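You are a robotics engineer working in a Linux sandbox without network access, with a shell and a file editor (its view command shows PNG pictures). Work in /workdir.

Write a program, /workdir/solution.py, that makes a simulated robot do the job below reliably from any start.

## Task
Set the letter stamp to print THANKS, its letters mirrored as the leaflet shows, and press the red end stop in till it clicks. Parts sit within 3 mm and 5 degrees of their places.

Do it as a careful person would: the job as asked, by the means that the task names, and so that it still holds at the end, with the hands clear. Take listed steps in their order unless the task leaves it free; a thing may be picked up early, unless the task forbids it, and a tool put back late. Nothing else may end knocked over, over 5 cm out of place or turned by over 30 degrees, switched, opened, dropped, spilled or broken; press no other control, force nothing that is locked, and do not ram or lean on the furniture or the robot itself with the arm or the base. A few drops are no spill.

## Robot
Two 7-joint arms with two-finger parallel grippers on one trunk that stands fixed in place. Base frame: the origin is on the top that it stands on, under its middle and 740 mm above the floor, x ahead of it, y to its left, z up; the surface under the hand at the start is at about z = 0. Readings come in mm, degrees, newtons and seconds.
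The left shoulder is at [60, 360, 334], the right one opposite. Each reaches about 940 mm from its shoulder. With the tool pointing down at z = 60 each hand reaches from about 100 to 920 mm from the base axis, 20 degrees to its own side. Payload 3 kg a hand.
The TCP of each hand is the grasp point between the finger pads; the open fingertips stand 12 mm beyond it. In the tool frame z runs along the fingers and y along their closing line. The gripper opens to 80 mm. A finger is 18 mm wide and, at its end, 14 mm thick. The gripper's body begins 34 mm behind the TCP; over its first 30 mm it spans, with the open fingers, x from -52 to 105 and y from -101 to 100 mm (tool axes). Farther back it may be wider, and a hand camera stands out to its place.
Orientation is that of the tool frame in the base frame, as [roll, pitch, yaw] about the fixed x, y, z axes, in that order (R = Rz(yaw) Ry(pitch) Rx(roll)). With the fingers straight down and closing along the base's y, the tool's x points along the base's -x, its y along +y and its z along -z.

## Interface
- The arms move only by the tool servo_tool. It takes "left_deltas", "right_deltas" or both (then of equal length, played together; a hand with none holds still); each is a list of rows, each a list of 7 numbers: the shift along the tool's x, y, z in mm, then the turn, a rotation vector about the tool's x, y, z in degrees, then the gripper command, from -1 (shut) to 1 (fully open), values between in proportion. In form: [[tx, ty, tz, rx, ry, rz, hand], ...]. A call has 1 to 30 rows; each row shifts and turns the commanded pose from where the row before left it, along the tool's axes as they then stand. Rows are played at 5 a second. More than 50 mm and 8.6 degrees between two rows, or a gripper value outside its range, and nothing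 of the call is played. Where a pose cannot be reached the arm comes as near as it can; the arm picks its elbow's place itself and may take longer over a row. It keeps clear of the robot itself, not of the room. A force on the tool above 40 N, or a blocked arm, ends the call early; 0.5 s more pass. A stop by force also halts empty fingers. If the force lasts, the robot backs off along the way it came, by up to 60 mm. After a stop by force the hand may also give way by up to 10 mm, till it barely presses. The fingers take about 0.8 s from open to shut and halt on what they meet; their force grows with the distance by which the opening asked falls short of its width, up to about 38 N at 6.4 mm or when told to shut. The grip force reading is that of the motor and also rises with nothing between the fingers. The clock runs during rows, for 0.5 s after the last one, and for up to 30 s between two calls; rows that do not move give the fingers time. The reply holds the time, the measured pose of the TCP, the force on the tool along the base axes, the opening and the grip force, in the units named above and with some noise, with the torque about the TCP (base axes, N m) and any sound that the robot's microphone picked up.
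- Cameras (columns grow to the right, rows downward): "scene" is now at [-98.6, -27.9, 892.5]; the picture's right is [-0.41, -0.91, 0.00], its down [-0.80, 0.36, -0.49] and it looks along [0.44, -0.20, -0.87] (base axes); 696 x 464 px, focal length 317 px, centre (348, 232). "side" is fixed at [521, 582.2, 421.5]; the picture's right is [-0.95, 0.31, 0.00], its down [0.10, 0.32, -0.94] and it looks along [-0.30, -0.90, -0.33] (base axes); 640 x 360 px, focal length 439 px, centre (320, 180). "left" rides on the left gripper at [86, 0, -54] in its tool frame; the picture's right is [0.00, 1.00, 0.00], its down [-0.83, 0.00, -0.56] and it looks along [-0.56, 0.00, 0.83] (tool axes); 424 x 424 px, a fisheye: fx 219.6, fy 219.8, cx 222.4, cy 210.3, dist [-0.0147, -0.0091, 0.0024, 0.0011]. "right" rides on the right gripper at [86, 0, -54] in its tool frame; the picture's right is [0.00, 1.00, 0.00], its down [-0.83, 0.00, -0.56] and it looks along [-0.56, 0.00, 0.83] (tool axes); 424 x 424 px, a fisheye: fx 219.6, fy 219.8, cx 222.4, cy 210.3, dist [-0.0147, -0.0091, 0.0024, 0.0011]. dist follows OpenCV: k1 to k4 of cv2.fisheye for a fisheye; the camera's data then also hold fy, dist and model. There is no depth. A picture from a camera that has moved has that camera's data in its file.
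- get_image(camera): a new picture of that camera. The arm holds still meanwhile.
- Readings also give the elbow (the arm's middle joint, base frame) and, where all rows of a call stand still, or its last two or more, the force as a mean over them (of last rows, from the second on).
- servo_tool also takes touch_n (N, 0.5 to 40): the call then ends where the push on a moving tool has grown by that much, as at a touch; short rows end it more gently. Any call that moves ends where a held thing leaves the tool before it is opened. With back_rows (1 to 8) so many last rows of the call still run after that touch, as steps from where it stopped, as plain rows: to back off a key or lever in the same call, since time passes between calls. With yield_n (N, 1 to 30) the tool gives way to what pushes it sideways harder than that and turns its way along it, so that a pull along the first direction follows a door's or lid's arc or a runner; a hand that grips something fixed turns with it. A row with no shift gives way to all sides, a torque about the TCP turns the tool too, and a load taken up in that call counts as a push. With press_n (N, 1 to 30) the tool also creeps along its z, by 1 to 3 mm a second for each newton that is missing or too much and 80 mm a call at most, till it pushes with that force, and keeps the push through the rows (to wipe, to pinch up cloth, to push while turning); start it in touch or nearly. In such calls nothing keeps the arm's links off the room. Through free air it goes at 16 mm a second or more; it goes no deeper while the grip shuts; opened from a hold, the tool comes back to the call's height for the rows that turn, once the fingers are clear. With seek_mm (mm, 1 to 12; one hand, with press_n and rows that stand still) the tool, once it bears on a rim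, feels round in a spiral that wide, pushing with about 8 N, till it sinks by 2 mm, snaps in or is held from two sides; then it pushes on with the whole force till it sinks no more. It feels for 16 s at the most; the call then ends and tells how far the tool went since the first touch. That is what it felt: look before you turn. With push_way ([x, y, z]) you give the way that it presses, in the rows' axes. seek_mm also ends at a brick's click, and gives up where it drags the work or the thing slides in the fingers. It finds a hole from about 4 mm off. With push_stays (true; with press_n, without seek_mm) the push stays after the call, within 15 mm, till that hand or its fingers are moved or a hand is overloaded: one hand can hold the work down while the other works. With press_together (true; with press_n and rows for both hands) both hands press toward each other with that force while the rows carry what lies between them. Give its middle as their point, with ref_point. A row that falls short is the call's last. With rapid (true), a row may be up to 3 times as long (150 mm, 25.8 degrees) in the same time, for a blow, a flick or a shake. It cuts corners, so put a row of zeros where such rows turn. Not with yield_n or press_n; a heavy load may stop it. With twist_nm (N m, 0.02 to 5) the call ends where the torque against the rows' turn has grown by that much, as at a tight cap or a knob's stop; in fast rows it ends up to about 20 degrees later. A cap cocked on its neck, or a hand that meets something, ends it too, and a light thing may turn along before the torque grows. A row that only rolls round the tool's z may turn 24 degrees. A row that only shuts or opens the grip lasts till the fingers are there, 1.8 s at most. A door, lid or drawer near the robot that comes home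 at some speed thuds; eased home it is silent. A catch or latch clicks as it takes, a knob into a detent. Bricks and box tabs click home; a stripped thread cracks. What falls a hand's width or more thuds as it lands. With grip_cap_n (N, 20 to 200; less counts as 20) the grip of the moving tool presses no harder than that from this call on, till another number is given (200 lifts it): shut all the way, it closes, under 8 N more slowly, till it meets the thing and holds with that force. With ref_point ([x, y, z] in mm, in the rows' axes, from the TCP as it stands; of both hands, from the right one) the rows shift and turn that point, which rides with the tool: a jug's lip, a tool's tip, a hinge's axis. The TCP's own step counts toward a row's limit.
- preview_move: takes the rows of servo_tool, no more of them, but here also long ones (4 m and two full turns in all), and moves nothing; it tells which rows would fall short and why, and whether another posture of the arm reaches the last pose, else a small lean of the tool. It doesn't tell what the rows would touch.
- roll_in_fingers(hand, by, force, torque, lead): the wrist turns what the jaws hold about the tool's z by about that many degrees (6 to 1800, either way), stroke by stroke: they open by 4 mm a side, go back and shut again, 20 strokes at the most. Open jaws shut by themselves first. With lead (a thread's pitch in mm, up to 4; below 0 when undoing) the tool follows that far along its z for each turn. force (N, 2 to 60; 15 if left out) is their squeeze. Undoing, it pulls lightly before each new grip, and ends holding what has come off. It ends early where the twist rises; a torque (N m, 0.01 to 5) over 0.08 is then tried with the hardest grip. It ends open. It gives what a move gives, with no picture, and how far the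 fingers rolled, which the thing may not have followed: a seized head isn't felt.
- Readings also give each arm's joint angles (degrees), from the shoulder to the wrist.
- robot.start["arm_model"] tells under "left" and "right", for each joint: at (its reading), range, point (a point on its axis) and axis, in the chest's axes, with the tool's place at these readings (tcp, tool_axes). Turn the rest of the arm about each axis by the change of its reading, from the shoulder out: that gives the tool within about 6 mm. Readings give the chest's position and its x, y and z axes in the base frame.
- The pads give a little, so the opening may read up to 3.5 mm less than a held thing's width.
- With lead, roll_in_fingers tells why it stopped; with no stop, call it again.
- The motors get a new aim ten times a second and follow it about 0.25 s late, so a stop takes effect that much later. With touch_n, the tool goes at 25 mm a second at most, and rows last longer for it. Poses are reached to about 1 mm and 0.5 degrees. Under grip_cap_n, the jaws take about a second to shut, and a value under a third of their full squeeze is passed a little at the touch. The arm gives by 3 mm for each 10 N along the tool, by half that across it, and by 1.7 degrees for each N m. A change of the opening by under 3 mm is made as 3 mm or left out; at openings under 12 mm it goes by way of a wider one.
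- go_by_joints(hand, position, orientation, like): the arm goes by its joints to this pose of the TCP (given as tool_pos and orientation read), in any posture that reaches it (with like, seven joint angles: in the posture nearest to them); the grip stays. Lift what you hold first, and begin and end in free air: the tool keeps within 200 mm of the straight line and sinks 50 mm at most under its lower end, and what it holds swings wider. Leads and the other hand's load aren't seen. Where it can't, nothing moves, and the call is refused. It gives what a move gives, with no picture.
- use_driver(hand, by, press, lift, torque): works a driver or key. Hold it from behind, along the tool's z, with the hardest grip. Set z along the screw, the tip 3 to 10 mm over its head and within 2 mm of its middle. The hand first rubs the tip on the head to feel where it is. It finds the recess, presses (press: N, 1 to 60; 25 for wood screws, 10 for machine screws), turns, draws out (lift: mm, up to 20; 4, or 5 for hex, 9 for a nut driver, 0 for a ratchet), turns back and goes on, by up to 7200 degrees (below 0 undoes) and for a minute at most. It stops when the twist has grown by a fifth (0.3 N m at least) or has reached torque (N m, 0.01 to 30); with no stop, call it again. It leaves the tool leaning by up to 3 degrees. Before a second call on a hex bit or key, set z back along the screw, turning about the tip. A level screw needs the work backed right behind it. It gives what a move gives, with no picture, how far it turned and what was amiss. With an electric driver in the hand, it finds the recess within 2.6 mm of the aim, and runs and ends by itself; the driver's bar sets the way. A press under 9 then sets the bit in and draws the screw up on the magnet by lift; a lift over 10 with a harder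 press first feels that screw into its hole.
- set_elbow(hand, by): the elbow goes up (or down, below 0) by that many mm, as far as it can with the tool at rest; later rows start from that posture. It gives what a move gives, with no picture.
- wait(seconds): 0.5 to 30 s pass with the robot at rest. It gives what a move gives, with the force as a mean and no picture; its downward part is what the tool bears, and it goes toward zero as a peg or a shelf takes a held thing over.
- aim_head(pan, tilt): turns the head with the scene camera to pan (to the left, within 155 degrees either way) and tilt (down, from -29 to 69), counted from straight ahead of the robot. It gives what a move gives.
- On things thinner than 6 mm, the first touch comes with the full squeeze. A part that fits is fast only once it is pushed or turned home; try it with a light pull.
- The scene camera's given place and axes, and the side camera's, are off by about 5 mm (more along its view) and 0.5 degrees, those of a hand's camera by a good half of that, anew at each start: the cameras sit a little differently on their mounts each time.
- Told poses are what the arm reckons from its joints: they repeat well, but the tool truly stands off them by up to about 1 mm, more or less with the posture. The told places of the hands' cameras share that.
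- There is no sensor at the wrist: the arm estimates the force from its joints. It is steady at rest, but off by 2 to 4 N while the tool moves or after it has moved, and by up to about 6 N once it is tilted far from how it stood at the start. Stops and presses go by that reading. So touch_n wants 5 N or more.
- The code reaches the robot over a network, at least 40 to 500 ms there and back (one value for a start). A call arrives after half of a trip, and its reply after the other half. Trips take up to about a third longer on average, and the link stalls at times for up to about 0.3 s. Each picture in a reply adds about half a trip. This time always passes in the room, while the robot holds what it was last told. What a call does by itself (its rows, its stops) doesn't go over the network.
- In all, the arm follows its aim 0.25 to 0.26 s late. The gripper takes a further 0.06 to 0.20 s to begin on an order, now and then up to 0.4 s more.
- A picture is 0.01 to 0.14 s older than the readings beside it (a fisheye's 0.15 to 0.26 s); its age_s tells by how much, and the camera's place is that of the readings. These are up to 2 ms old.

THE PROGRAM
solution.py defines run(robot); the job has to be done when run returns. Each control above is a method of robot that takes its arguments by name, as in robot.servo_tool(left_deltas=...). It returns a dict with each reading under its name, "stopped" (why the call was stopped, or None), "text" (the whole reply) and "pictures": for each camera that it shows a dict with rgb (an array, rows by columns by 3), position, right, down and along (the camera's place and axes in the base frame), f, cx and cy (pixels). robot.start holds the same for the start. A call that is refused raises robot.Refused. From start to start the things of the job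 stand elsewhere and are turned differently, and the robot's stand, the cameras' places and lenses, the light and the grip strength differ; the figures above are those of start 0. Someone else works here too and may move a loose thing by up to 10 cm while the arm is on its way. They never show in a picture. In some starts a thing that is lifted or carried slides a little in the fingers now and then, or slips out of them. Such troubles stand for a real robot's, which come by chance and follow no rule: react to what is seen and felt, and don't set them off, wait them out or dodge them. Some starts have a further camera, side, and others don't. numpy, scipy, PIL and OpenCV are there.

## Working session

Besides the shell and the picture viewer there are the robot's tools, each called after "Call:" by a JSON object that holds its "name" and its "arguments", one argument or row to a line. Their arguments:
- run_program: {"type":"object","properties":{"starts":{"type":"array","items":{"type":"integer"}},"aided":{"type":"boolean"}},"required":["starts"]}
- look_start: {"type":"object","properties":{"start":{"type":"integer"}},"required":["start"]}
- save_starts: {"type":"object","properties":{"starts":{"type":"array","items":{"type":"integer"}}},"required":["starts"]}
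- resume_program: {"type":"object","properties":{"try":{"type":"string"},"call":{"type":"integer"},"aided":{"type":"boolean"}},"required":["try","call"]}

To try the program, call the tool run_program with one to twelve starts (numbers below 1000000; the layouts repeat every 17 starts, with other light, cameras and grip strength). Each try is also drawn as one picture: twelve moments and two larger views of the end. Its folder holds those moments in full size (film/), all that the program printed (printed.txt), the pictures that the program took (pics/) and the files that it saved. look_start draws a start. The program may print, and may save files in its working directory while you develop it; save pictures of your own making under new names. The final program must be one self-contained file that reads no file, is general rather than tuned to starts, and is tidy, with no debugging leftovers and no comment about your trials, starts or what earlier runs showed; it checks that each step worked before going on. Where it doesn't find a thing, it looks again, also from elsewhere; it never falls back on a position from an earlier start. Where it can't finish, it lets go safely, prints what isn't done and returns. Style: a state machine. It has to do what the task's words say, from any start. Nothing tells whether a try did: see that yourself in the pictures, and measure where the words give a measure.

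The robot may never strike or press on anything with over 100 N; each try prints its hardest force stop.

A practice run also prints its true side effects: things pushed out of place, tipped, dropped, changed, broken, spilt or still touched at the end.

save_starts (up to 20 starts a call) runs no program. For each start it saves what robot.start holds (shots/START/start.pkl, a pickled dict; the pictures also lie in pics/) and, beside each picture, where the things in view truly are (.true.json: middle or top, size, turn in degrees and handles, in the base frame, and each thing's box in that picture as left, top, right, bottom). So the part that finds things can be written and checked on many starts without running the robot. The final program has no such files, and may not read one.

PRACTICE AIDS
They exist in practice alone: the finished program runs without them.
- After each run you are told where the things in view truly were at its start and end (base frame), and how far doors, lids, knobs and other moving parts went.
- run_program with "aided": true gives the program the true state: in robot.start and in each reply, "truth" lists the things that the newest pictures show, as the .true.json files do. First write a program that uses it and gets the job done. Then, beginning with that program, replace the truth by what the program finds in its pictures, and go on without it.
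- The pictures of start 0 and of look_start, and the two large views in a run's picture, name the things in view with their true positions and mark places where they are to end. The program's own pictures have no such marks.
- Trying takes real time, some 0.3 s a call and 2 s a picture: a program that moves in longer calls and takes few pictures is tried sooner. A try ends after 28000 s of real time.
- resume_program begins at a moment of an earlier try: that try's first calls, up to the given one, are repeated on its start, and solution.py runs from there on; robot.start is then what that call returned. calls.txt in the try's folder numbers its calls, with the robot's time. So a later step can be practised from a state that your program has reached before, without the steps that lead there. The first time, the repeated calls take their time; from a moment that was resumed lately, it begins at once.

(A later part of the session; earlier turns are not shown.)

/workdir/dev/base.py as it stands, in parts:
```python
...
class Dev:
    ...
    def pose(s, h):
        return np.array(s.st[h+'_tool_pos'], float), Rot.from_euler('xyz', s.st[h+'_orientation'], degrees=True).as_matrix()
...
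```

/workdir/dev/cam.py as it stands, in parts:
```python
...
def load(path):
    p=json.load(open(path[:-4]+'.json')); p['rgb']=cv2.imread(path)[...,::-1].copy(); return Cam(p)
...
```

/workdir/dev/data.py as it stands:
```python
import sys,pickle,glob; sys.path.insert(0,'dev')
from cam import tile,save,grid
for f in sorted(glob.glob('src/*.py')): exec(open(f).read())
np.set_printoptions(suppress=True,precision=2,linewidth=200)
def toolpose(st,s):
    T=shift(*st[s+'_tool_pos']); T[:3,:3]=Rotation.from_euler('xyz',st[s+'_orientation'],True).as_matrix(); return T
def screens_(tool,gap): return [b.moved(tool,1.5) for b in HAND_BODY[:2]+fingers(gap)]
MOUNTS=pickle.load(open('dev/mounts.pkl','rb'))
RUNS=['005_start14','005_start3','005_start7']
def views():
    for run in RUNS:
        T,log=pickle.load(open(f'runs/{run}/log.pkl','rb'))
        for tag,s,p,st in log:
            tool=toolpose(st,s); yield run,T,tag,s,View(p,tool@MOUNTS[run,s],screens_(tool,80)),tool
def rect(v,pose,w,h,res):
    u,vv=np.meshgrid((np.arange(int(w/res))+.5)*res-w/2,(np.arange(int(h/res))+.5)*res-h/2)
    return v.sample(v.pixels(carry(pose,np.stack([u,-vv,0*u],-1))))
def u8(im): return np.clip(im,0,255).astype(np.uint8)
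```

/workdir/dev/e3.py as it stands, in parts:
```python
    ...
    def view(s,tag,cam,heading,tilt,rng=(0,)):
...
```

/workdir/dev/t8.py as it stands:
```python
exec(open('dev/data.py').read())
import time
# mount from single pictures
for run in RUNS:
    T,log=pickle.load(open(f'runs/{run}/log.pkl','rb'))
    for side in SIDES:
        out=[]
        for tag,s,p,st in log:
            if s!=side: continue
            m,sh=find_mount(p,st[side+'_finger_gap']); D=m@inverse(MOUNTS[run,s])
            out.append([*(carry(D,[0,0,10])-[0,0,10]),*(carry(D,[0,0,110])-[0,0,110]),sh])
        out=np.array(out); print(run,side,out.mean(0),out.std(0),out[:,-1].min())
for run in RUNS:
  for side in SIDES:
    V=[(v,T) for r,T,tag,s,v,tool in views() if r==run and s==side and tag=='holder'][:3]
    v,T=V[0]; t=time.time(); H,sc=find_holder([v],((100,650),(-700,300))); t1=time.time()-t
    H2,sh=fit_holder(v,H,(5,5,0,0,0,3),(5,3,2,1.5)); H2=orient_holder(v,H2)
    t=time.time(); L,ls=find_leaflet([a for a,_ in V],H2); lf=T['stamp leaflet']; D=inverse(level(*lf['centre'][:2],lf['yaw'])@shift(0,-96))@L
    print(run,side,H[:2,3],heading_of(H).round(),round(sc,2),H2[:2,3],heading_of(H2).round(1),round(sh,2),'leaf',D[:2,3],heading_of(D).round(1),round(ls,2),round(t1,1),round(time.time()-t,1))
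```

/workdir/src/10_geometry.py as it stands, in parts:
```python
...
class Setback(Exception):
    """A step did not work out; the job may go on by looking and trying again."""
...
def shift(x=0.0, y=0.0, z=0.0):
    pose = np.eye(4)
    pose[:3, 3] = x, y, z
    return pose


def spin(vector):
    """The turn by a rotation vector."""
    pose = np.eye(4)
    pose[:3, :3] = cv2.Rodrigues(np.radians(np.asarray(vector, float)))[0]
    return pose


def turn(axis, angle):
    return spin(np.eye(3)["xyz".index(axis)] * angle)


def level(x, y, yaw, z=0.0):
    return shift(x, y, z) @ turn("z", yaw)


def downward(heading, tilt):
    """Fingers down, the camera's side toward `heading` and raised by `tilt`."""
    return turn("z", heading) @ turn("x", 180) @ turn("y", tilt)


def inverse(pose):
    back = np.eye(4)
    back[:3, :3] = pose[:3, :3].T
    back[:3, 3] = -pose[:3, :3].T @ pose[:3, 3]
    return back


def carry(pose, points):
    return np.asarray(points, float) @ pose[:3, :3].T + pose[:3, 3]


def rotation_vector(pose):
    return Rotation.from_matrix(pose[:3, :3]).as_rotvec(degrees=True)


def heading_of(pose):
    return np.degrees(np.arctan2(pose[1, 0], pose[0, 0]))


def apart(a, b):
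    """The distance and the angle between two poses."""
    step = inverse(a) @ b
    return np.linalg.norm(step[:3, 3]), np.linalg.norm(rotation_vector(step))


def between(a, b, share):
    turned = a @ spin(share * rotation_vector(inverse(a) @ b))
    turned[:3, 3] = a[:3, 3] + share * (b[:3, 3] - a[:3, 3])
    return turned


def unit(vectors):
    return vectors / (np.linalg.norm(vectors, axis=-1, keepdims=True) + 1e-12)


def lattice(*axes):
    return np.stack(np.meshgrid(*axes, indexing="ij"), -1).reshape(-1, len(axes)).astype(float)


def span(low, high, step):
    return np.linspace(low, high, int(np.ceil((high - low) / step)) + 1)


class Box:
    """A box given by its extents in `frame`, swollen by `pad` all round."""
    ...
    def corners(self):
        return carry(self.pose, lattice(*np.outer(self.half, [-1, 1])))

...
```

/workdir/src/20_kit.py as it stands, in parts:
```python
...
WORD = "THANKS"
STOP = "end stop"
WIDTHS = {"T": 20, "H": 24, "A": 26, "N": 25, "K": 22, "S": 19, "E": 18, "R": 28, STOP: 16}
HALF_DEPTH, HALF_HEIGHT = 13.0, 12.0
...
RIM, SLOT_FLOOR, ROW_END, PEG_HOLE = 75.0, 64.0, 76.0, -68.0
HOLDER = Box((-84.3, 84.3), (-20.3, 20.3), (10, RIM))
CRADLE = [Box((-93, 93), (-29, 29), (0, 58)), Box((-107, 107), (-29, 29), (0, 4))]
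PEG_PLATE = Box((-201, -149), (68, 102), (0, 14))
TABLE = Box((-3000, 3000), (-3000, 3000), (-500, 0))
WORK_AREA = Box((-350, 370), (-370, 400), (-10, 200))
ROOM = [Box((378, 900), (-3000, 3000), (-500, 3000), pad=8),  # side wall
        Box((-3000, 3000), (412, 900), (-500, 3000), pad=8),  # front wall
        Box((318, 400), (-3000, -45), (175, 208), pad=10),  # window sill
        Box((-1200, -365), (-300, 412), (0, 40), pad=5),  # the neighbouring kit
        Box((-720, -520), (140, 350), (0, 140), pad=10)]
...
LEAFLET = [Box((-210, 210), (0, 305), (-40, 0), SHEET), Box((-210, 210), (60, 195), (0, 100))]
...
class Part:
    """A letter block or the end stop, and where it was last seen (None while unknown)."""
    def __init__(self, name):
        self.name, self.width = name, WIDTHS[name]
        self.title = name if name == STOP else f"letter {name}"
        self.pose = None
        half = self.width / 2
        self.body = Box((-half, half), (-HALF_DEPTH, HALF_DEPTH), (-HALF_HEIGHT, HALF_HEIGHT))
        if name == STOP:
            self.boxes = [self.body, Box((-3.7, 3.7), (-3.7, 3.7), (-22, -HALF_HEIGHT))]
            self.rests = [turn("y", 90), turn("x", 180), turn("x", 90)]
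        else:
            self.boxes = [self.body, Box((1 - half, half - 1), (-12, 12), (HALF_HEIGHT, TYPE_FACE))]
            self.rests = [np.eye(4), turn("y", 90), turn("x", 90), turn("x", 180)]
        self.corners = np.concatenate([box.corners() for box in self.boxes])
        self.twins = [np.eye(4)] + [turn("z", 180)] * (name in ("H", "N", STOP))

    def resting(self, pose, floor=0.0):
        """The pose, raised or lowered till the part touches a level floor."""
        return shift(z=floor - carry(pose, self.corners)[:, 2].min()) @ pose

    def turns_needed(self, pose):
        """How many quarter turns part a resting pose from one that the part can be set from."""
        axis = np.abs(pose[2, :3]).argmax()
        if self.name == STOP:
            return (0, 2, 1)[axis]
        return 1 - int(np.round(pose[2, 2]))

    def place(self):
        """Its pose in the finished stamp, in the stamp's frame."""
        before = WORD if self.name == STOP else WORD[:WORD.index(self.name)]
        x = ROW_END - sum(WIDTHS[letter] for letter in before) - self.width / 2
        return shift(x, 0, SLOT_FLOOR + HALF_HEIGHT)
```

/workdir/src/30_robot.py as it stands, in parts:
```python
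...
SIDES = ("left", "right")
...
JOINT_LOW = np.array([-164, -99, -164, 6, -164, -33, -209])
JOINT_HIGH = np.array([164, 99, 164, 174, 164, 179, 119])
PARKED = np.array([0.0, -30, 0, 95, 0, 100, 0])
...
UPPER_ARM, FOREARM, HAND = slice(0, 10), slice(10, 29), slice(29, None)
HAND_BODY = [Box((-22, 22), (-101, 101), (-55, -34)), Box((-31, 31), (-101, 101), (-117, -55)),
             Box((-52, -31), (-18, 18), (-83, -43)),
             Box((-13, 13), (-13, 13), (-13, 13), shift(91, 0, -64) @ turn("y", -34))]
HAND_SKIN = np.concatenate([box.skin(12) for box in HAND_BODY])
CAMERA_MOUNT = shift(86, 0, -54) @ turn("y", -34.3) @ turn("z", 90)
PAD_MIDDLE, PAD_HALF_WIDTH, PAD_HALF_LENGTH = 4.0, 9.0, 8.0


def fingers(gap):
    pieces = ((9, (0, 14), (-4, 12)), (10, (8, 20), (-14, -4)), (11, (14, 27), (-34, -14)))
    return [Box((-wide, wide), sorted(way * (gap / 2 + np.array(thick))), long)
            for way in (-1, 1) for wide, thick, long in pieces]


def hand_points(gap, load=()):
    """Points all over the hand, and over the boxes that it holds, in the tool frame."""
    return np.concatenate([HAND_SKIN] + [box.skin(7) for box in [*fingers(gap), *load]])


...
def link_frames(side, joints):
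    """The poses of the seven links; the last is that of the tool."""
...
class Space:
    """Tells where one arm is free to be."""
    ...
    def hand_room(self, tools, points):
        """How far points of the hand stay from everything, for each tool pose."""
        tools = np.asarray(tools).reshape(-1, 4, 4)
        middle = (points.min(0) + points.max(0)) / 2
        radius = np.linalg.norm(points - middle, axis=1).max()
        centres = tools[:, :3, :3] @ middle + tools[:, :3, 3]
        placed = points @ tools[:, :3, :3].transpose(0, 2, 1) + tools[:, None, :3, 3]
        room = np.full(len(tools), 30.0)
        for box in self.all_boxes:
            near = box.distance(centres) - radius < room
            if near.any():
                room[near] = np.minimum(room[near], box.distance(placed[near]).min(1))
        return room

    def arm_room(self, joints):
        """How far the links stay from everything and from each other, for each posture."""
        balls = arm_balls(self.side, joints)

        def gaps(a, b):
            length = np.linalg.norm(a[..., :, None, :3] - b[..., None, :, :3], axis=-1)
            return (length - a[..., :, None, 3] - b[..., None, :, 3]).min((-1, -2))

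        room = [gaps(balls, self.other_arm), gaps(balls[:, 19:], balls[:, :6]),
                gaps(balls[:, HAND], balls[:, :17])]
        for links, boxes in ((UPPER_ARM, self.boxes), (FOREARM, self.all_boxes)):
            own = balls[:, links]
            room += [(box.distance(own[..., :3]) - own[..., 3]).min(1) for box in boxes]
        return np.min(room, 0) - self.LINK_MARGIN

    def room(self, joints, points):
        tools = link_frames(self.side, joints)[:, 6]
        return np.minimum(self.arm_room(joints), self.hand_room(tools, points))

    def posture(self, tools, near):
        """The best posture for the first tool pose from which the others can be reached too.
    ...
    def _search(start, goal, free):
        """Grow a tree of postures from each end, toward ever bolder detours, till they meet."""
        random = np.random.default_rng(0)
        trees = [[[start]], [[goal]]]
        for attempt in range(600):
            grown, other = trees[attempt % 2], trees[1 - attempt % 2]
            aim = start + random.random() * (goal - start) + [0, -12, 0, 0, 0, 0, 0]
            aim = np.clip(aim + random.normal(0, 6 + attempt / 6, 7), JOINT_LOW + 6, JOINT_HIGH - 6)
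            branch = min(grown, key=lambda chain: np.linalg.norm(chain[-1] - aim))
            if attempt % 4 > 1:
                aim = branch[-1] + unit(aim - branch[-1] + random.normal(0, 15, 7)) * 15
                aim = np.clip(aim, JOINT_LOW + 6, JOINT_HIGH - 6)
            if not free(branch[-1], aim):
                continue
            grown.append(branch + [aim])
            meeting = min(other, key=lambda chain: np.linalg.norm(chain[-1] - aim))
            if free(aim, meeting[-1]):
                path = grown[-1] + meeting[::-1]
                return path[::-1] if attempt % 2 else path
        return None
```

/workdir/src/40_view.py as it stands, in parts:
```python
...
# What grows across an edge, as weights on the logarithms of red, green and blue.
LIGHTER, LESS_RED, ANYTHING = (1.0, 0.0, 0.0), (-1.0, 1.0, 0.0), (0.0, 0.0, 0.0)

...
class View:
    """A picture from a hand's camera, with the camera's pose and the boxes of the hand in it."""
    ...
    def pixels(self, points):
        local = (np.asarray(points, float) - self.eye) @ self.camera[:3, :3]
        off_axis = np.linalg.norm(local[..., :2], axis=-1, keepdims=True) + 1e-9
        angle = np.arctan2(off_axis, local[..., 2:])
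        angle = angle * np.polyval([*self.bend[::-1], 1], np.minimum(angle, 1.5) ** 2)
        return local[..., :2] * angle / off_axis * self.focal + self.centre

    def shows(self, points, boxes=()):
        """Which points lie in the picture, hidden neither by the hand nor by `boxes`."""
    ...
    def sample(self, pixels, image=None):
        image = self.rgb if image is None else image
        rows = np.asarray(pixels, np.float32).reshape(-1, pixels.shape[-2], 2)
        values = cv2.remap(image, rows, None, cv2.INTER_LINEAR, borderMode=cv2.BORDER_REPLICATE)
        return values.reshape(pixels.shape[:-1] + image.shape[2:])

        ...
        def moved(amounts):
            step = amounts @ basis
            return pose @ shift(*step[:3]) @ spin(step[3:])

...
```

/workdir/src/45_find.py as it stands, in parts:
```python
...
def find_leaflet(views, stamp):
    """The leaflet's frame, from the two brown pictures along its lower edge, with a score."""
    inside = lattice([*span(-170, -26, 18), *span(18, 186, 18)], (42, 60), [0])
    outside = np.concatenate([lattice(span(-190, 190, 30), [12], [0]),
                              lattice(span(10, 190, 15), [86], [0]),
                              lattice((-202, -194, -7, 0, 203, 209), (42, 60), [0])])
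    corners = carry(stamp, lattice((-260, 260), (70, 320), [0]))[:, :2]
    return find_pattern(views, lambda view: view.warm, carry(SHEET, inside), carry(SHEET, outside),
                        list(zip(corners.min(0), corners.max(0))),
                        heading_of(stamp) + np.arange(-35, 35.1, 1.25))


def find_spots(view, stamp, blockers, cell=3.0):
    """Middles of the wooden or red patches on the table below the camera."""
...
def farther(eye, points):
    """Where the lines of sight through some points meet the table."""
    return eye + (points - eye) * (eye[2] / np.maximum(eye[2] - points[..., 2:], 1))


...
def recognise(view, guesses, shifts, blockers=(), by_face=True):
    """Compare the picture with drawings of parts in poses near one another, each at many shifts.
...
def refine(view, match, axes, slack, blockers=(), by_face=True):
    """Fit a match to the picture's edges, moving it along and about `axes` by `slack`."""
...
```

```bash
cd /workdir; sed -i 's/(-1.0, 1.0, 0.0), (0.0/(-1.0, 1.5, -0.5), (0.0/' src/40_view.py
python3 - <<'E'
s=open('src/45_find.py').read()
s=s.replace('''    inside = lattice([*span(-170, -26, 18), *span(18, 186, 18)], (42, 60), [0])
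    outside = np.concatenate([lattice(span(-190, 190, 30), [12], [0]),
                              lattice(span(10, 190, 15), [86], [0]),
                              lattice((-202, -194, -7, 0, 203, 209), (42, 60), [0])])
''','''    inside = np.concatenate([lattice(span(16, 188, 14), (34, 50, 66), [0]),
                             lattice(span(-172, -24, 14), (50, 66), [0]),
                             lattice(span(-80, -24, 14), [34], [0])])
    outside = np.concatenate([lattice(span(10, 190, 15), (18, 82), [0]),
                              lattice(span(-180, -130, 12), [18], [0]),
                              lattice((-194, -187, -8, 2, 200, 206), (34, 50, 66), [0])])
''')
open('src/45_find.py','w').write(s)
E
sed -i 's/^for run in RUNS:\n    T,log/XX/' dev/t8.py; python3 dev/t8.py | tail -6
cat > dev/t9.py <<'E'
exec(open('dev/data.py').read())
import time
parts={n:Part(n) for n in WIDTHS}
H=level(325,-172,-90); rec=[]; t0=time.time(); nv=0
for run,T,tag,s,v,tool in views():
    if tag!='holder' and nv%3: nv+=1; continue
    nv+=1
    lf=T['stamp leaflet']; L=level(*lf['centre'][:2],lf['yaw'])@shift(0,-96)
    blockers=[b.moved(H,2) for b in [HOLDER,*CRADLE,PEG_PLATE]]+[b.moved(L,6) for b in LEAFLET]
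    for spot in find_spots(v,H,blockers):
        n,t=min(T.items(),key=lambda e:np.linalg.norm(e[1]['centre'][:2]-spot[:2])); d=np.linalg.norm(t['centre'][:2]-spot[:2])
        dist=np.linalg.norm(spot-v.eye); cr=v.sample(v.pixels(spot+lattice((-4,0,4),(-4,0,4),[0])),v.crimson).mean()
        if cr>.5:
            p=parts[STOP]; g=[(p,p.resting(level(*spot[:2],y)@r)) for r in p.rests for y in range(0,360,10)]
        else: g=[(p,level(*spot[:2],y,12)) for k,p in parts.items() if k!=STOP for y in range(0,360//len(p.twins),10)]
        M=recognise(v,g,lattice(span(-9,9,1.5),span(-9,9,1.5),[0]),blockers)
        b=refine(v,M[0],np.eye(4),(2,2,0,0,0,6),blockers)
        other=next((m for m in M if m.part is not b.part or apart(m.pose,b.pose)[1]>40 and b.part.name==STOP and abs(m.pose[2,0])<.5),M[0])
        if b.part.name==STOP: c=carry(b.pose,(0,0,-5)); yaw=np.degrees(np.arctan2(-b.pose[1,2],-b.pose[0,2])); ok='stop' in n and abs(b.pose[2,0])>.9
        else: c=b.pose[:3,3]; yaw=heading_of(b.pose); ok=n[7].upper()==b.part.name and 'block' in n
        per=360//(len(b.part.twins) if b.part.name!=STOP else 1)
        rec.append((ok,b.part.name,n,round(d),round(dist),M[0].score,b.score,other.score,np.linalg.norm(c[:2]-t['centre'][:2]),(yaw-t['yaw']+per/2)%per-per/2,cr))
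print('time',time.time()-t0,len(rec))
pickle.dump(rec,open('/tmp/rec.pkl','wb'))
for r in rec:
    if not r[0] or abs(r[9])>5 or r[8]>2.5: print(r[:5],np.array(r[5:]))
G=np.array([r[3:] for r in rec if r[0]],float)
for lo,hi in ((0,150),(150,250),(250,330),(330,600)):
    g=G[(G[:,1]>=lo)&(G[:,1]<hi)]; print(lo,hi,len(g),'score',np.percentile(g[:,3],[2,10,50]),'margin',np.percentile(g[:,2]-g[:,4],[2,10,50]),'err',np.percentile(g[:,5],[50,90]),np.percentile(np.abs(g[:,6]),[50,90]))
E
python3 dev/t9.py
```

```text
005_start14 left [ 328. -172.] 90.0 0.95 [ 324.93 -172.09] -89.9 0.99 leaf [-2.7   0.19] -0.7 0.85 0.1 0.7
005_start14 right [ 324. -172.] 90.0 0.94 [ 325.26 -172.26] -89.9 0.98 leaf [-2.57  0.32] -0.6 0.82 0.1 0.7
005_start3 left [ 324. -172.] 90.0 0.86 [ 324.38 -171.83] -89.9 0.98 leaf [-4.69 -6.16] -0.4 0.9 0.1 0.7
005_start3 right [ 328. -172.] 90.0 0.97 [ 325.19 -171.77] -90.1 0.97 leaf [-0.45 -1.2 ] -0.6 0.86 0.1 0.7
005_start7 left [ 328. -172.] 90.0 0.96 [ 325.75 -171.43] -89.9 0.98 leaf [-1.4  -0.03] -0.4 0.92 0.1 0.7
005_start7 right [ 328. -172.] 90.0 0.95 [ 325.7  -171.71] -90.0 0.98 leaf [-1.    0.43] -0.5 0.87 0.1 0.8
time 52.67979621887207 399
(True, 'S', 'letter s block', 2, 299) [0.89 0.89 0.71 0.62 7.05 0.  ]
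(False, 'T', 'letter r block', 11, 284) [0.71 0.14 0.62 3.6  1.08 0.  ]
(False, 'K', 'letter e block', 11, 313) [  0.79   0.78   0.77  12.49 159.84   0.  ]
(True, 'A', 'letter a block', 15, 250) [  0.46   0.44   0.45  24.28 111.47   0.  ]
(False, 'A', 'letter e block', 6, 283) [ 0.27  0.    0.27  5.12 -1.87  0.  ]
(False, 'A', 'letter e block', 16, 269) [  0.26   0.16   0.24  12.9  132.9    0.  ]
(False, 'A', 'letter k block', 12, 196) [  0.58   0.3    0.56  20.35 -39.25   0.  ]
(False, 'A', 'letter n block', 13, 250) [  0.46   0.52   0.44  18.17 159.42   0.  ]
(True, 'E', 'letter e block', 9, 313) [  0.79   0.72   0.76   6.65 176.13   0.  ]
(True, 'S', 'letter s block', 3, 102) [  0.89   0.88   0.61   0.62 179.04   0.  ]
(False, 'T', 'letter s block', 7, 105) [  0.56   0.2    0.53   7.43 -90.19   0.  ]
(np.True_, 'end stop', 'end stop', 5, 233) [ 0.82  0.65  0.8   4.75 -1.51  1.  ]
(False, 'T', 'letter e block', 10, 269) [  0.38   0.     0.33   1.96 164.53   0.  ]
(True, 'E', 'letter e block', 12, 312) [  0.77   0.8    0.75  11.88 178.82   0.  ]
(False, 'T', 'letter a block', 14, 246) [ 0.5   0.2   0.44 22.26 14.25  0.  ]
(False, 'A', 'letter n block', 15, 244) [ 0.53  0.43  0.48 22.4  75.3   0.  ]
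(False, 'A', 'letter e block', 10, 308) [   0.75    0.75    0.75   18.77 -121.74    0.  ]
(False, 'R', 'letter s block', 17, 423) [ 0.14  0.66  0.12 30.94 83.96  0.  ]
(False, 'S', 'letter h block', 15, 294) [  0.33   0.29   0.32  13.99 157.98   0.  ]
(False, 'S', 'letter n block', 22, 337) [  0.19   0.     0.19  20.24 -34.4    0.  ]
(False, 'A', 'letter k block', 18, 258) [  0.41   0.71   0.34  28.65 110.93   0.  ]
(False, 'T', 'letter e block', 11, 268) [  0.35  -0.     0.32   1.52 157.11   0.  ]
(False, 'A', 'letter s block', 17, 244) [ 0.4   0.47  0.36 24.59 96.09  0.  ]
(False, 'A', 'letter e block', 5, 277) [ 0.43  0.    0.43  4.69 -0.99  0.  ]
(False, 'A', 'letter k block', 11, 263) [   0.66    0.27    0.66    3.07 -165.25    0.  ]
(True, 'S', 'letter s block', 7, 284) [  0.43   0.01   0.42   3.71 -16.69   0.  ]
(False, 'R', 'letter s block', 19, 421) [ 0.17  0.52  0.13 31.95 87.88  0.  ]
(np.True_, 'end stop', 'end stop', 3, 382) [0.98 0.97 0.95 0.56 5.24 1.  ]
(False, 'A', 'letter k block', 19, 259) [  0.34   0.7    0.3   28.99 112.     0.  ]
(False, 'N', 'letter e block', 11, 264) [  0.36   0.23   0.34  23.92 -22.51   0.  ]
(False, 'A', 'letter s block', 16, 241) [ 0.4   0.5   0.36 24.74 96.09  0.  ]
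(False, 'R', 'letter n block', 18, 294) [ 0.14  0.45  0.1  25.46 85.26  0.  ]
(False, 'R', 'letter e block', 1, 322) [ 0.48  0.22  0.46  5.28 -0.06  0.  ]
(False, 'A', 'letter e block', 14, 265) [ 0.26  0.07  0.26 26.11 36.71  0.  ]
(False, 'A', 'letter s block', 11, 306) [  0.24   0.25   0.22  13.98 -35.88   0.  ]
(True, 'T', 'letter t block', 3, 426) [0.47 0.   0.42 6.76 4.14 0.  ]
(False, 'T', 'letter e block', 8, 266) [  0.29   0.     0.26   2.54 151.71   0.  ]
(False, 'R', 'letter s block', 14, 305) [  0.15   0.44   0.12  25.87 161.61   0.  ]
(False, 'T', 'letter h block', 13, 128) [   0.4     0.46    0.4    20.23 -106.86    0.  ]
0 150 33 score [0.18 0.82 0.95] margin [0.02 0.08 0.2 ] err [0.57 1.03] [0.29 1.67]
150 250 93 score [0.54 0.91 0.96] margin [0.02 0.04 0.2 ] err [0.97 1.38] [0.74 2.22]
250 330 169 score [0.46 0.85 0.94] margin [0.03 0.07 0.18] err [0.81 1.44] [1.01 2.29]
330 600 74 score [0.66 0.86 0.92] margin [0.02 0.04 0.15] err [0.86 1.46] [1.13 2.64]
```

```bash
cd /workdir
cat > dev/t10.py <<'E'
exec(open('dev/data.py').read())
H=level(325,-172,-90)
for name in 'SH':
  p=Part(name); out=[]
  for run,T,tag,s,v,tool in views():
    t=T[f'letter {name.lower()} block']; pose=level(*t['centre'][:2],t['yaw'],12)
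    blockers=[b.moved(H,2) for b in [HOLDER,*CRADLE,PEG_PLATE]]
    if not v.shows(carry(pose,p.corners[8:]),blockers).all(): continue
    sc=[]
    for f in (0,180):
        m=recognise(v,[(p,pose@turn('z',f))],lattice(span(-3,3,.75),span(-3,3,.75),[0]),blockers)[0]
        sc.append(refine(v,m,np.eye(4),(2,2,0,0,0,6),blockers).score)
    if max(sc)>.85: out.append((np.linalg.norm(v.eye-pose[:3,3]),sc[0],1000*(sc[0]-sc[1])))
  out=np.array(sorted(out)); print(name,' '.join(f'{a:.0f}:{b:.2f}:{c:.0f}' for a,b,c in out))
E
python3 dev/t10.py
```

```text
S 93:0.94:54 93:0.93:51 97:0.94:51 100:0.95:52 101:0.95:48 108:0.87:20 118:0.94:52 119:0.95:54 130:0.89:68 166:0.91:13 238:0.89:-4 258:0.95:26 261:0.93:66 280:0.89:34 280:0.86:22 284:0.90:67 289:0.90:58 293:0.91:45 294:0.89:54 297:0.92:37 299:0.89:61 301:0.89:24 306:0.94:39 308:0.94:41 310:0.92:30 334:0.86:18 334:0.86:54 336:0.86:35 337:0.86:40 337:0.87:35 343:0.86:84 345:0.88:61 348:0.90:48 362:0.86:9 383:0.88:50 384:0.88:45 391:0.87:49
H 94:0.95:6 95:0.96:12 101:0.96:10 103:0.95:8 118:0.97:10 232:0.96:2 233:0.96:2 237:0.95:-2 242:0.96:8 249:0.95:19 263:0.96:7 264:0.94:4 268:0.95:-2 268:0.95:4 268:0.94:7 270:0.97:5 272:0.96:10 294:0.96:10 301:0.92:2 304:0.92:32 323:0.96:11 323:0.85:-2 325:0.90:7 327:0.87:-38 328:0.95:10 340:0.92:9 344:0.86:-2 364:0.95:-0 376:0.86:-6 377:0.91:-11 389:0.92:6 392:0.85:-0 396:0.89:0 401:0.88:5
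```

```bash
cd /workdir; python3 - <<'E'
s=open('src/20_kit.py').read()
s=s.replace('''TABLE = Box((-3000, 3000), (-3000, 3000), (-500, 0))
''','')
s=s.replace('''        self.twins =''','''        self.bounds = Box(*zip(self.corners.min(0), self.corners.max(0)))
        self.twins =''')
s=s.replace('''        self.pose = None
''','''        self.pose = None
        self.seen_from = np.inf  # how far off the camera was
''')
open('src/20_kit.py','w').write(s)
s=open('src/30_robot.py').read()
s=s.replace('''PAD_MIDDLE, PAD_HALF_WIDTH, PAD_HALF_LENGTH = 4.0, 9.0, 8.0
''','''PAD_CORNERS = lattice((-9, 9), [0], (-4, 12))
PAD_MIDDLE = PAD_CORNERS.mean(0)
''')
s=s.replace('''        """How far points of the hand stay from everything, for each tool pose."""''','''        """How far points of the hand stay from all that stands on the table, for each pose."""''')
s=s.replace('''                gaps(balls[:, HAND], balls[:, :17])]''','''                gaps(balls[:, HAND], balls[:, :17]), (balls[..., 2] - balls[..., 3])[:, FOREARM].min(1)]''')
s=s.replace('''        return np.minimum(self.arm_room(joints), self.hand_room(tools, points))''','''        height = (tools[:, 2, :3] @ points.T).min(1) + tools[:, 2, 3]
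        return np.min([self.arm_room(joints), self.hand_room(tools, points), height], 0)''')
s=s.replace('''            aim = np.clip(aim + random.normal(0, 6 + attempt / 6, 7), JOINT_LOW + 6, JOINT_HIGH - 6)''','''            aim = np.clip(aim + random.normal(0, attempt / 6, 7), JOINT_LOW + 6, JOINT_HIGH - 6)''')
open('src/30_robot.py','w').write(s)
E
cat > src/50_arm.py <<'E'
# ---------------------------------------------------------------- moving

class Arm:
    """One arm with its gripper and camera."""

    def __init__(self, robot, readings, side):
        self.robot, self.readings, self.side = robot, readings, side
        self.aim = self.tool
        self.grip = 1.0
        self.mount = CAMERA_MOUNT
        self.heard = ""

    def _read(self, name):
        return np.array(self.readings[f"{self.side}_{name}"], float)

    @property
    def tool(self):
        pose = shift(*self._read("tool_pos"))
        pose[:3, :3] = Rotation.from_euler("xyz", self._read("orientation"), True).as_matrix()
        return pose

    @property
    def joints(self):
        return self._read("joint angles")

    @property
    def gap(self):
        return float(self._read("finger_gap"))

    @property
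    def force(self):
        return self._read("ft_force")

    @property
    def holding(self):
        return self.grip == -1 and self.gap > 8

    def _note(self, reply):
        self.readings.update(reply)
        self.heard += " ".join(line for line in reply["text"].splitlines() if "heard" in line)
        return reply["stopped"]

    def _play(self, poses, rest=0, touch=None):
        """Lead the tool through poses, one to a row."""
        steps = [inverse(a) @ b for a, b in zip([self.aim, *poses], poses)] + [np.eye(4)] * rest
        rows = [[*map(float, [*step[:3, 3], *rotation_vector(step)]), self.grip] for step in steps]
        options = {f"{self.side}_deltas": rows, **({"touch_n": touch} if touch else {})}
        try:
            stopped = self._note(self.robot.servo_tool(**options))
        except self.robot.Refused as refusal:
            raise Setback(f"the {self.side} arm was refused a move: {refusal}")
        start, self.aim = self.aim, self.tool if stopped else poses[-1]
        if stopped and "on the row's line" in stopped:
            way = poses[-1][:3, 3] - start[:3, 3]
            share = (self.tool[:3, 3] - start[:3, 3]) @ way / max(way @ way, 1e-6)
            self.aim = between(start, poses[-1], share)
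        return stopped

    def move(self, target, speed=100.0, touch=None, rest=0):
        """Go straight to a pose. Returns None, or why the arm stopped on the way."""
        length, angle = apart(self.aim, target)
        count = int(np.clip(np.ceil(max(5 * length / speed, angle / 6)), 1, 30 - rest))
        return self._play([between(self.aim, target, (k + 1) / count) for k in range(count)],
                          rest, touch)

    def go(self, target, **options):
        """A move that is to meet nothing."""
        stopped = self.move(target, **options)
        if stopped:
            raise Setback(f"the {self.side} arm was stopped: {stopped}")

    def open_to(self, gap):
        self.grip = float(np.clip(gap / 40 - 1, -1, 1))
        self._play([self.aim])

    def swing(self, joints):
        """Go to a posture by the joints, in pieces short enough to keep to the straight way."""
        start = self.joints
        count = int(np.ceil((np.abs(joints - start) / [45, 35, 60, 45, 90, 60, 150]).max()))
        postures = np.linspace(start, joints, count + 1)
        for before, after in zip(postures, postures[1:]):
            tool = link_frames(self.side, after)[6]
            angles = Rotation.from_matrix(tool[:3, :3]).as_euler("xyz", True)
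            try:
                stopped = self._note(self.robot.go_by_joints(
                    hand=self.side, position=tool[:3, 3].tolist(), orientation=angles.tolist(),
                    like=after.tolist()))
                self.aim = self.tool if stopped else tool
            except self.robot.Refused:
                stopped = self._play(link_frames(self.side, np.linspace(before, after, 30))[:, 6])
            if stopped:
                raise Setback(f"the {self.side} arm was stopped: {stopped}")
            if apart(self.tool, tool)[0] > 6:
                raise Setback(f"the {self.side} arm fell short of its aim")

    def picture(self):
        return self.robot.get_image(camera=self.side)["pictures"][self.side]

    def look(self):
        self.move(self.aim)
        screens = [box.moved(self.tool, 0.7) for box in HAND_BODY[:2] + fingers(self.gap + 2)]
        return View(self.picture(), self.tool @ self.mount, screens)


E
cat > src/60_scene.py <<'E'
# ---------------------------------------------------------------- what is where

ON_LEVEL = (2, 2, 0, 0, 0, 6)  # slack of a part that rests on something level
SURE = 0.85  # correlation from which a match is believed


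def level_shifts(reach, step):
    return lattice(span(-reach, reach, step), span(-reach, reach, step), [0])


class Scene:
    """What is known of the table and of the things on it."""

    def __init__(self):
        self.bench = None  # the stamp's frame, turned so that y leads away from the robot
        self.stamp = None
        self.leaflet = None
        self.parts = {name: Part(name) for name in WIDTHS}
        self.row = []  # the parts that are set, in their order
        self.strays = []  # points at which something lies that has not been made out

    def fixtures(self, pad=2.0):
        return ([box.moved(self.bench, pad) for box in (HOLDER, *CRADLE, PEG_PLATE)]
                + [box.moved(self.leaflet, 4 * pad) for box in LEAFLET])

    def obstacles(self, without=None):
        boxes = [] if self.bench is None else [box.moved(self.bench) for box in ROOM]
        if self.leaflet is None:
            return boxes + [Box((400, 1500), (-1500, 1500), (0, 275)),
                            Box((150, 1500), (-1500, 1500), (0, 140))]
        boxes += [part.bounds.moved(part.pose, 2.0) for part in self.parts.values()
                  if part.pose is not None and part is not without]
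        boxes += [Box((-16, 16), (-16, 16), (0, 26), shift(x, y), 6) for x, y, _ in self.strays]
        return boxes + self.fixtures()

    def blockers(self, without=None):
        """What may stand between a camera and a part that is off the table."""
        return [part.bounds.moved(part.pose) for part in self.row if part is not without]

    def in_slot(self, pose):
        x, y, z = carry(inverse(self.stamp), pose[:3, 3])
        return abs(x) < ROW_END and abs(y) < 4 and RIM - 4 < z < RIM + 12

    def on_table(self):
        return [part for part in self.parts.values()
                if part.pose is not None and part.pose[2, 3] < 25]

    def notice(self, view):
        """Take in what a picture shows on the table."""
        fixtures = self.fixtures()
        spots = find_spots(view, self.bench, fixtures)

        def in_plain_view(point):
            around = point + lattice((-14, 14), (-14, 14), [0])
            return (np.linalg.norm(point[:2] - view.eye[:2]) < view.eye[2]
                    and view.shows(farther(view.eye, around), fixtures).all())

        def near(point, points):
            return any(np.linalg.norm(point[:2] - other[:2]) < 24 for other in points)

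        for part in self.on_table():
            if in_plain_view(part.pose[:3, 3]) and not near(part.pose[:3, 3], spots):
                part.pose = None
        for spot in spots:
            match = self.identify(view, spot)
            if match.score > SURE:
                self.adopt(match, view)
        self.strays = [stray for stray in self.strays
                       if not in_plain_view(stray) and not near(stray, spots)] + list(spots)
        known = [part.pose[:3, 3] for part in self.on_table()]
        self.strays = [stray for stray in self.strays if not near(stray, known)]

    def identify(self, view, spot):
        """The best match at a spot among the upright blocks, or of the stop in any rest."""
        if view.sample(view.pixels(spot + level_shifts(4, 4)), view.crimson).mean() > 0.5:
            stop = self.parts[STOP]
            guesses = [(stop, stop.resting(level(*spot[:2], yaw) @ rest))
                       for rest in stop.rests for yaw in range(0, 360, 10)]
        else:
            guesses = [(part, level(*spot[:2], yaw, HALF_HEIGHT))
                       for part in self.parts.values() if part.name != STOP
                       for yaw in range(0, 360 // len(part.twins), 10)]
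        fixtures = self.fixtures()
        matches = recognise(view, guesses, level_shifts(9, 1.5), fixtures)
        return max((refine(view, match, np.eye(4), ON_LEVEL, fixtures) for match in matches[:4]
                    if match.score >= matches[0].score - 0.1), key=lambda match: match.score)

    def adopt(self, match, view):
        """Believe a match, unless a much nearer look has told of that spot already."""
        point = match.pose[:3, 3]
        distance = np.linalg.norm(point - view.eye)
        there = [part for part in self.on_table() if np.linalg.norm(part.pose[:3, 3] - point) < 14]
        if match.part in self.row or any(
                part.seen_from * 1.3 < distance and apart(part.pose, match.pose)[0] < 5
                for part in there):
            return
        for part in there:
            part.pose = None
        match.part.pose, match.part.seen_from = match.pose, distance

    def find_again(self, view, part, reach=6.0):
        """Look for a part about where and how it is thought to rest; tells if it is there."""
        blockers = self.blockers(part) + (self.fixtures() if part.pose[2, 3] < 25 else [])
        by_face = unit(carry(inverse(part.pose), view.eye))[2] > 0.45
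        here = shift(*part.pose[:3, 3])
        guesses = [(part, here @ turn("z", yaw) @ inverse(here) @ part.pose)
                   for yaw in range(-15, 16, 5)]
        match = recognise(view, guesses, level_shifts(reach, 1.0), blockers, by_face)[0]
        match = refine(view, match, np.eye(4), ON_LEVEL, blockers, by_face)
        if match.score > SURE - 0.05:
            part.pose, part.seen_from = match.pose, np.linalg.norm(match.pose[:3, 3] - view.eye)
        return match.score > SURE - 0.05


def find_hold(view, part, tool, hold):
    """The tool's pose in the frame of the part that it holds, allowing for a slide; or None."""
    pose = tool @ inverse(hold)
    here = shift(*pose[:3, 3])
    guesses = [(part, here @ spin(tool[:3, 1] * angle) @ inverse(here) @ pose)
               for angle in range(-30, 31, 5)]
    shifts = lattice(span(-10, 10, 1), [0], span(-10, 10, 1)) @ tool[:3, :3].T
    matches = [recognise(view, [(part, pose)], shifts[np.linalg.norm(shifts, axis=1) < 2.5])[0],
               *recognise(view, guesses, shifts)[:2]]
    matches = [refine(view, match, tool, (2, 0.3, 2, 0.5, 4, 0.5)) for match in matches]
    best = max(matches, key=lambda match: match.score + 0.015 * (match is matches[0]))
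    return inverse(best.pose) @ tool if best.score > 0.7 else None


E
cat > src/70_plan.py <<'E'
# ---------------------------------------------------------------- planning

# hold: the tool's pose in the part's frame. width: of the part between the fingers.
Grip = namedtuple("Grip", "hold width cost")
# A tool pose at a part, a clear pose straight above it, and the arm's posture there.
Station = namedtuple("Station", "tool hover posture cost")
# rest: how the part is to lie on the table afterwards, or None if it goes into the slot.
Plan = namedtuple("Plan", "side grip pick put rest")

FINGER_PLAY = 11.0  # how much wider than a part the fingers open
PAD_CLEARANCE = 2.0
TURN_OVER_TILTS = ((48, -32), (-32, 48))


def padded_at(point, heading, tilt):
    """The tool pose that has the middle of the pads at a point."""
    return shift(*point) @ downward(heading, tilt) @ shift(*-PAD_MIDDLE)


def pad_reach(tilt):
    """How far a pad stands out from its middle, sideways and downward."""
    return carry(turn("y", tilt), PAD_CORNERS - PAD_MIDDLE).max(0)[[0, 2]]


def setting_grips(part):
    """Grips that leave the pads above the rim and clear of the neighbour as a part is set."""
    if part.name == STOP:
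        options = [(0, tilt, abs(tilt - 72)) for tilt in (62, 72, 80, 90)]
    else:
        options = [(heading, tilt, 3 * abs(tilt) - 2 * min(tilt, 0))
                   for heading in (0, 180) for tilt in (0, 12, 24, 36, -12, -24)]
    for heading, tilt, cost in options:
        sideways, down = pad_reach(tilt)
        x = min(0, part.width / 2 - PAD_CLEARANCE - sideways)
        z = 7 if part.name == STOP else RIM - SLOT_FLOOR - HALF_HEIGHT + PAD_CLEARANCE + down
        yield Grip(padded_at((x, 0, z), heading, tilt), 2 * HALF_DEPTH, cost)


def shifting_grips(part):
    """Grips to move a part on the table, or to turn it over toward a better rest.

    Each comes with the hand's tilt at letting go and with the tilt at which the part would rest.
    """
    pose, centre = part.pose, part.pose[:3, 3]
    flat = pose[:3, np.abs(pose[2, :3]).argmin()]
    yaw = np.degrees(np.arctan2(flat[1], flat[0]))
    floor = carry(pose, part.corners)[:, 2].min()
    floor = RIM if SLOT_FLOOR - 3 < floor < RIM else floor
    top = carry(pose, part.body.corners())[:, 2].max()
    needed = part.turns_needed(pose)
    for step in range(0, 360, 15):
        heading, skew = yaw + step, abs((step + 45) % 90 - 45)
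        across = carry(turn("z", -heading), carry(pose, part.corners) - centre)[:, 1]
        width = 2 * np.abs(across).max()
        for tilt in (0, 20, 40, -20):
            height = max(top - 3, floor + PAD_CLEARANCE + pad_reach(tilt)[1])
            tool = padded_at((*centre[:2], height), heading, tilt)
            cost = 300 * (needed > 0) + abs(tilt) + (40 + skew) * (skew > 0 or width > 30)
            yield Grip(inverse(pose) @ tool, width, cost), tilt, tilt
        for tilt, last in TURN_OVER_TILTS * (skew == 0 and width < 31):
            way = np.sign(last - tilt)
            turned = part.resting(downward(0, tilt + 90 * way) @ inverse(downward(heading, tilt))
                                  @ pose)
            if part.turns_needed(turned) < needed:
                aside = way * max(0, PAD_CLEARANCE + 1 + pad_reach(last)[1] - turned[2, 3])
                height = max(centre[2], floor + PAD_CLEARANCE + pad_reach(tilt)[1])
                point = carry(level(*centre[:2], heading), (aside, 0, height))
                yield (Grip(inverse(pose) @ padded_at(point, heading, tilt), width, 0),
                       last, tilt + 90 * way)


class Planner:
    """Chooses the arm, the grip and the poses that take one part nearer to its place."""

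    CHANGE_OF_ARM = 80
    TABLE_LIFTS, SLOT_LIFTS = (100, 65, 40), (45,)

    def __init__(self, scene, arms, active, part):
        self.scene, self.part = scene, part
        self.sides = sorted(SIDES, key=lambda side: side != active)
        self.near = {side: arms[side].joints for side in SIDES}
        self.spaces = {side: Space(side, scene.obstacles(part), PARKED) for side in SIDES}

    def station(self, side, tool, points, lifts, near):
        space = self.spaces[side]
        room = space.hand_room(tool, points)[0]
        if room < 0 or carry(tool, points)[:, 2].min() < 1:
            return None
        for lift in lifts:
            tools = [shift(z=height) @ tool for height in span(lift, 0, 25)]
            rooms = space.hand_room(tools, points)
            found = rooms.min() > 0 and rooms[0] > 5 and space.posture([tools[0], tool], near)
            if found:
                cost = found[1] + lifts[0] - lift + 12 * max(0, 5 - room)
                return Station(tool, tools[0], found[0], cost)
        return None

    def at_part(self, side, pose, grip, near):
        if self.scene.in_slot(pose):
            return self.station(side, pose @ grip.hold, HAND_SKIN, self.SLOT_LIFTS, near)
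        points = hand_points(grip.width + FINGER_PLAY)
        return self.station(side, pose @ grip.hold, points, self.TABLE_LIFTS, near)

    def direct(self, pose, any_will_do=False):
        """The cheapest plan that sets the part with one grip, from a pose."""
        if self.part.turns_needed(pose):
            return None
        goal = self.scene.stamp @ self.part.place()
        options = [(grip.cost + self.CHANGE_OF_ARM * self.sides.index(side), side, grip, twin)
                   for side in self.sides for grip in setting_grips(self.part)
                   for twin in self.part.twins]
        best, least = None, np.inf
        for cost, side, grip, twin in sorted(options, key=lambda option: option[0]):
            if best and (any_will_do or cost + 100 > least):
                break
            pick = self.at_part(side, pose @ twin, grip, self.near[side])
            put = pick and self.at_part(side, goal, grip, pick.posture)
            if put and cost + pick.cost + put.cost < least:
                grip = grip._replace(hold=twin @ grip.hold)
                best, least = Plan(side, grip, pick, put, None), cost + pick.cost + put.cost
        return best

    def free_spots(self, start, count=10):
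        """Roomy spots on the table, near a point and near the stamp, best first."""
        points = carry(self.scene.bench, lattice(span(-280, 280, 20), span(-220, 200, 20), [12]))
        room = np.min([box.distance(points) for box in self.spaces[self.sides[0]].all_boxes], 0)
        cost = (0.4 * np.linalg.norm(points - start, axis=1) - 3 * np.minimum(room, 90)
                + 0.6 * np.linalg.norm(points - self.scene.bench[:3, 3], axis=1))
        spots = []
        for k in np.argsort(cost):
            if room[k] > 35 and all(np.linalg.norm(points[k] - spot) > 55 for spot in spots):
                spots.append(points[k])
        return spots[:count]

    def places(self, side, grip, tilt, resting_tilt, start, near):
        """Stations at which a held part can be set down, each with how it will then rest."""
        points = hand_points(grip.width + FINGER_PLAY)
        back = inverse(grip.hold)
        for x, y, _ in self.free_spots(start):
            found = []
            for heading in range(0, 360, 30):
                leaning, rest = (downward(heading, angle) @ back for angle in (tilt, resting_tilt))
                leaning[:2, 3] = rest[:2, 3] = x, y
                tool = self.part.resting(leaning) @ grip.hold
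                put = self.station(side, tool, points, self.TABLE_LIFTS[:1], near)
                found += [(put, self.part.resting(rest))] if put else []
            yield from sorted(found, key=lambda option: option[0].cost)

    def leads_on(self, rest):
        """Whether the part could be set, or turned over further, from a pose."""
        if not self.part.turns_needed(rest):
            return self.direct(rest, any_will_do=True) is not None
        return any(self.at_part(side, rest, grip, PARKED) for side in self.sides
                   for grip, tilt, resting_tilt in shifting_grips(self.part, rest)
                   if tilt != resting_tilt)

    def by_way_of_table(self):
        """A plan that sets the part down where, or how, it can be gripped better."""
        pose, options = self.part.pose, []
        for grip, *tilts in sorted(shifting_grips(self.part, pose), key=lambda o: o[0].cost):
            if len(options) >= 6:
                break
            for side in self.sides:
                pick = self.at_part(side, pose, grip, self.near[side])
                cost = grip.cost + self.CHANGE_OF_ARM * self.sides.index(side)
                options += [(cost + pick.cost, side, grip, tilts, pick)] if pick else []
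        for _, side, grip, tilts, pick in sorted(options, key=lambda option: option[0]):
            places = self.places(side, grip, *tilts, pose[:3, 3], pick.posture)
            for put, rest in itertools.islice(places, 30):
                if self.leads_on(rest):
                    return Plan(side, grip, pick, put, rest)
        return None

    def plan(self):
        return self.direct(self.part.pose) or self.by_way_of_table()


E
sed -i 's/^def shifting_grips(part):/def shifting_grips(part, pose):/; s/    pose, centre = part.pose, part.pose\[:3, 3\]/    centre = pose[:3, 3]/' src/70_plan.py
cat > dev/t11.py <<'E'
exec(open('dev/data.py').read())
import json,time,types
def truth(k):
    T={}
    for f in glob.glob(f'shots/{k}/pics/*.true.json'): T.update({t['name']:t for t in json.load(open(f))['things']})
    return T
def scene_of(k):
    T=truth(k); sc=Scene(); sc.bench=sc.stamp=level(*T['stamp holder']['centre'][:2],-90)
    lf=T['stamp leaflet']; sc.leaflet=level(*lf['centre'][:2],lf['yaw'])@shift(0,-96)
    for n,t in T.items():
        if 'block' in n: sc.parts[n[7].upper()].pose=level(*t['centre'][:2],t['yaw'],12)
        if 'stop' in n: sc.parts[STOP].pose=level(*t['centre'][:2],t['yaw'],8)@shift(-5)@turn('y',-90)
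    return sc
def tilt_of(t): return np.degrees(np.arctan2(t[2,0],-t[2,2]))
if __name__=='__main__':
  for k in map(int,sys.argv[1:]):
    sc=scene_of(k); arms={s:types.SimpleNamespace(joints=PARKED) for s in SIDES}; active='left'; line=f'{k}:'; t0=time.time()
    for n in [*WORD,STOP]:
        p=sc.parts[n]
        if p.pose is None: line+=f' {n[0]}?'; continue
        for step in range(3):
            pl=Planner(sc,arms,active,p).plan()
            if pl is None: line+=f' {n[0]}:NONE'; break
            line+=f' {n[0]}:{pl.side[0]}{tilt_of(pl.pick.tool):.0f}'+('*' if pl.rest is not None else '')+f'({pl.pick.cost:.0f},{pl.put.cost:.0f})'
            arms[active].joints=PARKED; active=pl.side; arms[active].joints=pl.put.posture
            if pl.rest is None: break
            p.pose=pl.rest
        p.pose=sc.stamp@p.place(); sc.row.append(p)
    print(line,f'{time.time()-t0:.0f}s',flush=True)
E
export OMP_NUM_THREADS=1; python3 dev/t11.py 0 1 2 3 4 5 6 7 8 > /tmp/a.txt 2>&1 & python3 dev/t11.py 9 10 11 12 13 14 15 16 >/tmp/b.txt 2>&1; wait; cat /tmp/a.txt /tmp/b.txt
```

```text
Traceback (most recent call last):
  File "/workdir/dev/t11.py", line 22, in <module>
    pl=Planner(sc,arms,active,p).plan()
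  File "<string>", line 175, in plan
  File "<string>", line 160, in by_way_of_table
  File "<string>", line 60, in shifting_grips
TypeError: can't multiply sequence by non-int of type 'numpy.bool'
Traceback (most recent call last):
  File "/workdir/dev/t11.py", line 22, in <module>
    pl=Planner(sc,arms,active,p).plan()
  File "<string>", line 175, in plan
  File "<string>", line 116, in direct
  File "<string>", line 102, in at_part
  File "<string>", line 90, in station
  File "<string>", line 86, in span
ValueError: Number of samples, -3, must be non-negative.
```

```bash
cd /workdir; sed -i 's/np.ceil((high - low) \/ step)/np.ceil(abs(high - low) \/ step)/' src/10_geometry.py; sed -i 's/TURN_OVER_TILTS \* (skew == 0 and width < 31)/TURN_OVER_TILTS if skew == 0 and width < 31 else ()/' src/70_plan.py; sed -i 's/exec(open(f).read())/exec(compile(open(f).read(),f,"exec"))/' dev/data.py
export OMP_NUM_THREADS=1; python3 dev/t11.py 0 1 2 3 4 5 6 7 8 > /tmp/a.txt 2>&1 & python3 dev/t11.py 9 10 11 12 13 14 15 16 >/tmp/b.txt 2>&1; wait; cat /tmp/a.txt /tmp/b.txt
```

```text
0: T:l-20*(151,151) T:l0(104,106) H:l-12(146,68) A:l0*(75,55) A:l12(167,43) N:l20*(56,106) N:l12(194,41) K:l0(142,91) S:l12(129,91) e:r-18(112,98) 6s
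1: T:l0(84,89) H:l0*(78,50) H:l24(154,175) A:l12(67,121) N:l20*(82,128) N:l-0(93,65) K:l0*(180,129) K:l0(128,122) S:l-20*(79,38) S:l24(167,103) e:l-10(186,191) 7s
2: T:l12(158,65) H:l0(123,66) A:r24(81,285) N:l0(106,70) K:NONE S:l-12(88,79) e:l-28(262,169) 5s
3: T:l0(100,83) H:l-20*(151,242) H:l0(107,57) A:l12(59,58) N:l0(147,76) K:l0*(98,78) K:l12(108,99) S:l-20*(67,142) S:l0(89,106) e:l-0*(90,146) e:l-18(159,165) 8s
4: T:l12(151,114) H:l20*(119,62) H:l0(115,67) A:l0*(57,50) A:l-0(75,105) N:l0(72,75) K:l-12(78,41) S:l24(90,88) e:r-10(173,133) 6s
5: T:l20*(92,99) T:l12(108,140) H:l-12(141,83) A:l-12(109,110) N:l0(77,52) K:l24(96,118) S:l24(126,66) e:l0*(65,34) e:r-18(574,177) 4s
6: T:l0(117,70) H:l0(47,50) A:l24(219,118) N:l20*(85,64) N:l12(114,42) K:r24(54,58) S:r20*(47,28) S:l-0(127,54) e:l-28(113,172) 4s
7: T:l0(96,109) H:l-24(165,73) A:l12(107,67) N:l0(113,45) K:l12(65,65) S:l24(68,118) e:l0*(85,139) e:l-18(165,148) 4s
8: T:l20*(83,65) T:l12(74,99) H:l20*(103,115) H:l-12(67,68) A:l24(143,126) N:l0(91,72) K:l36(136,142) S:l24(79,82) e:r-10(178,121) 5s
9: T:l12(171,73) H:l0(96,44) A:l0(58,62) N:l24(100,141) K:l12(134,51) S:l-12(85,66) e:r-18(86,93) 2s
Traceback (most recent call last):
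  File "/workdir/dev/t11.py", line 17, in <module>
    sc=scene_of(k); arms={s:types.SimpleNamespace(joints=PARKED) for s in SIDES}; active='left'; line=f'{k}:'; t0=time.time()
  File "/workdir/dev/t11.py", line 8, in scene_of
    T=truth(k); sc=Scene(); sc.bench=sc.stamp=level(*T['stamp holder']['centre'][:2],-90)
                                                     ~^^^^^^^^^^^^^^^^
KeyError: 'stamp holder'
```

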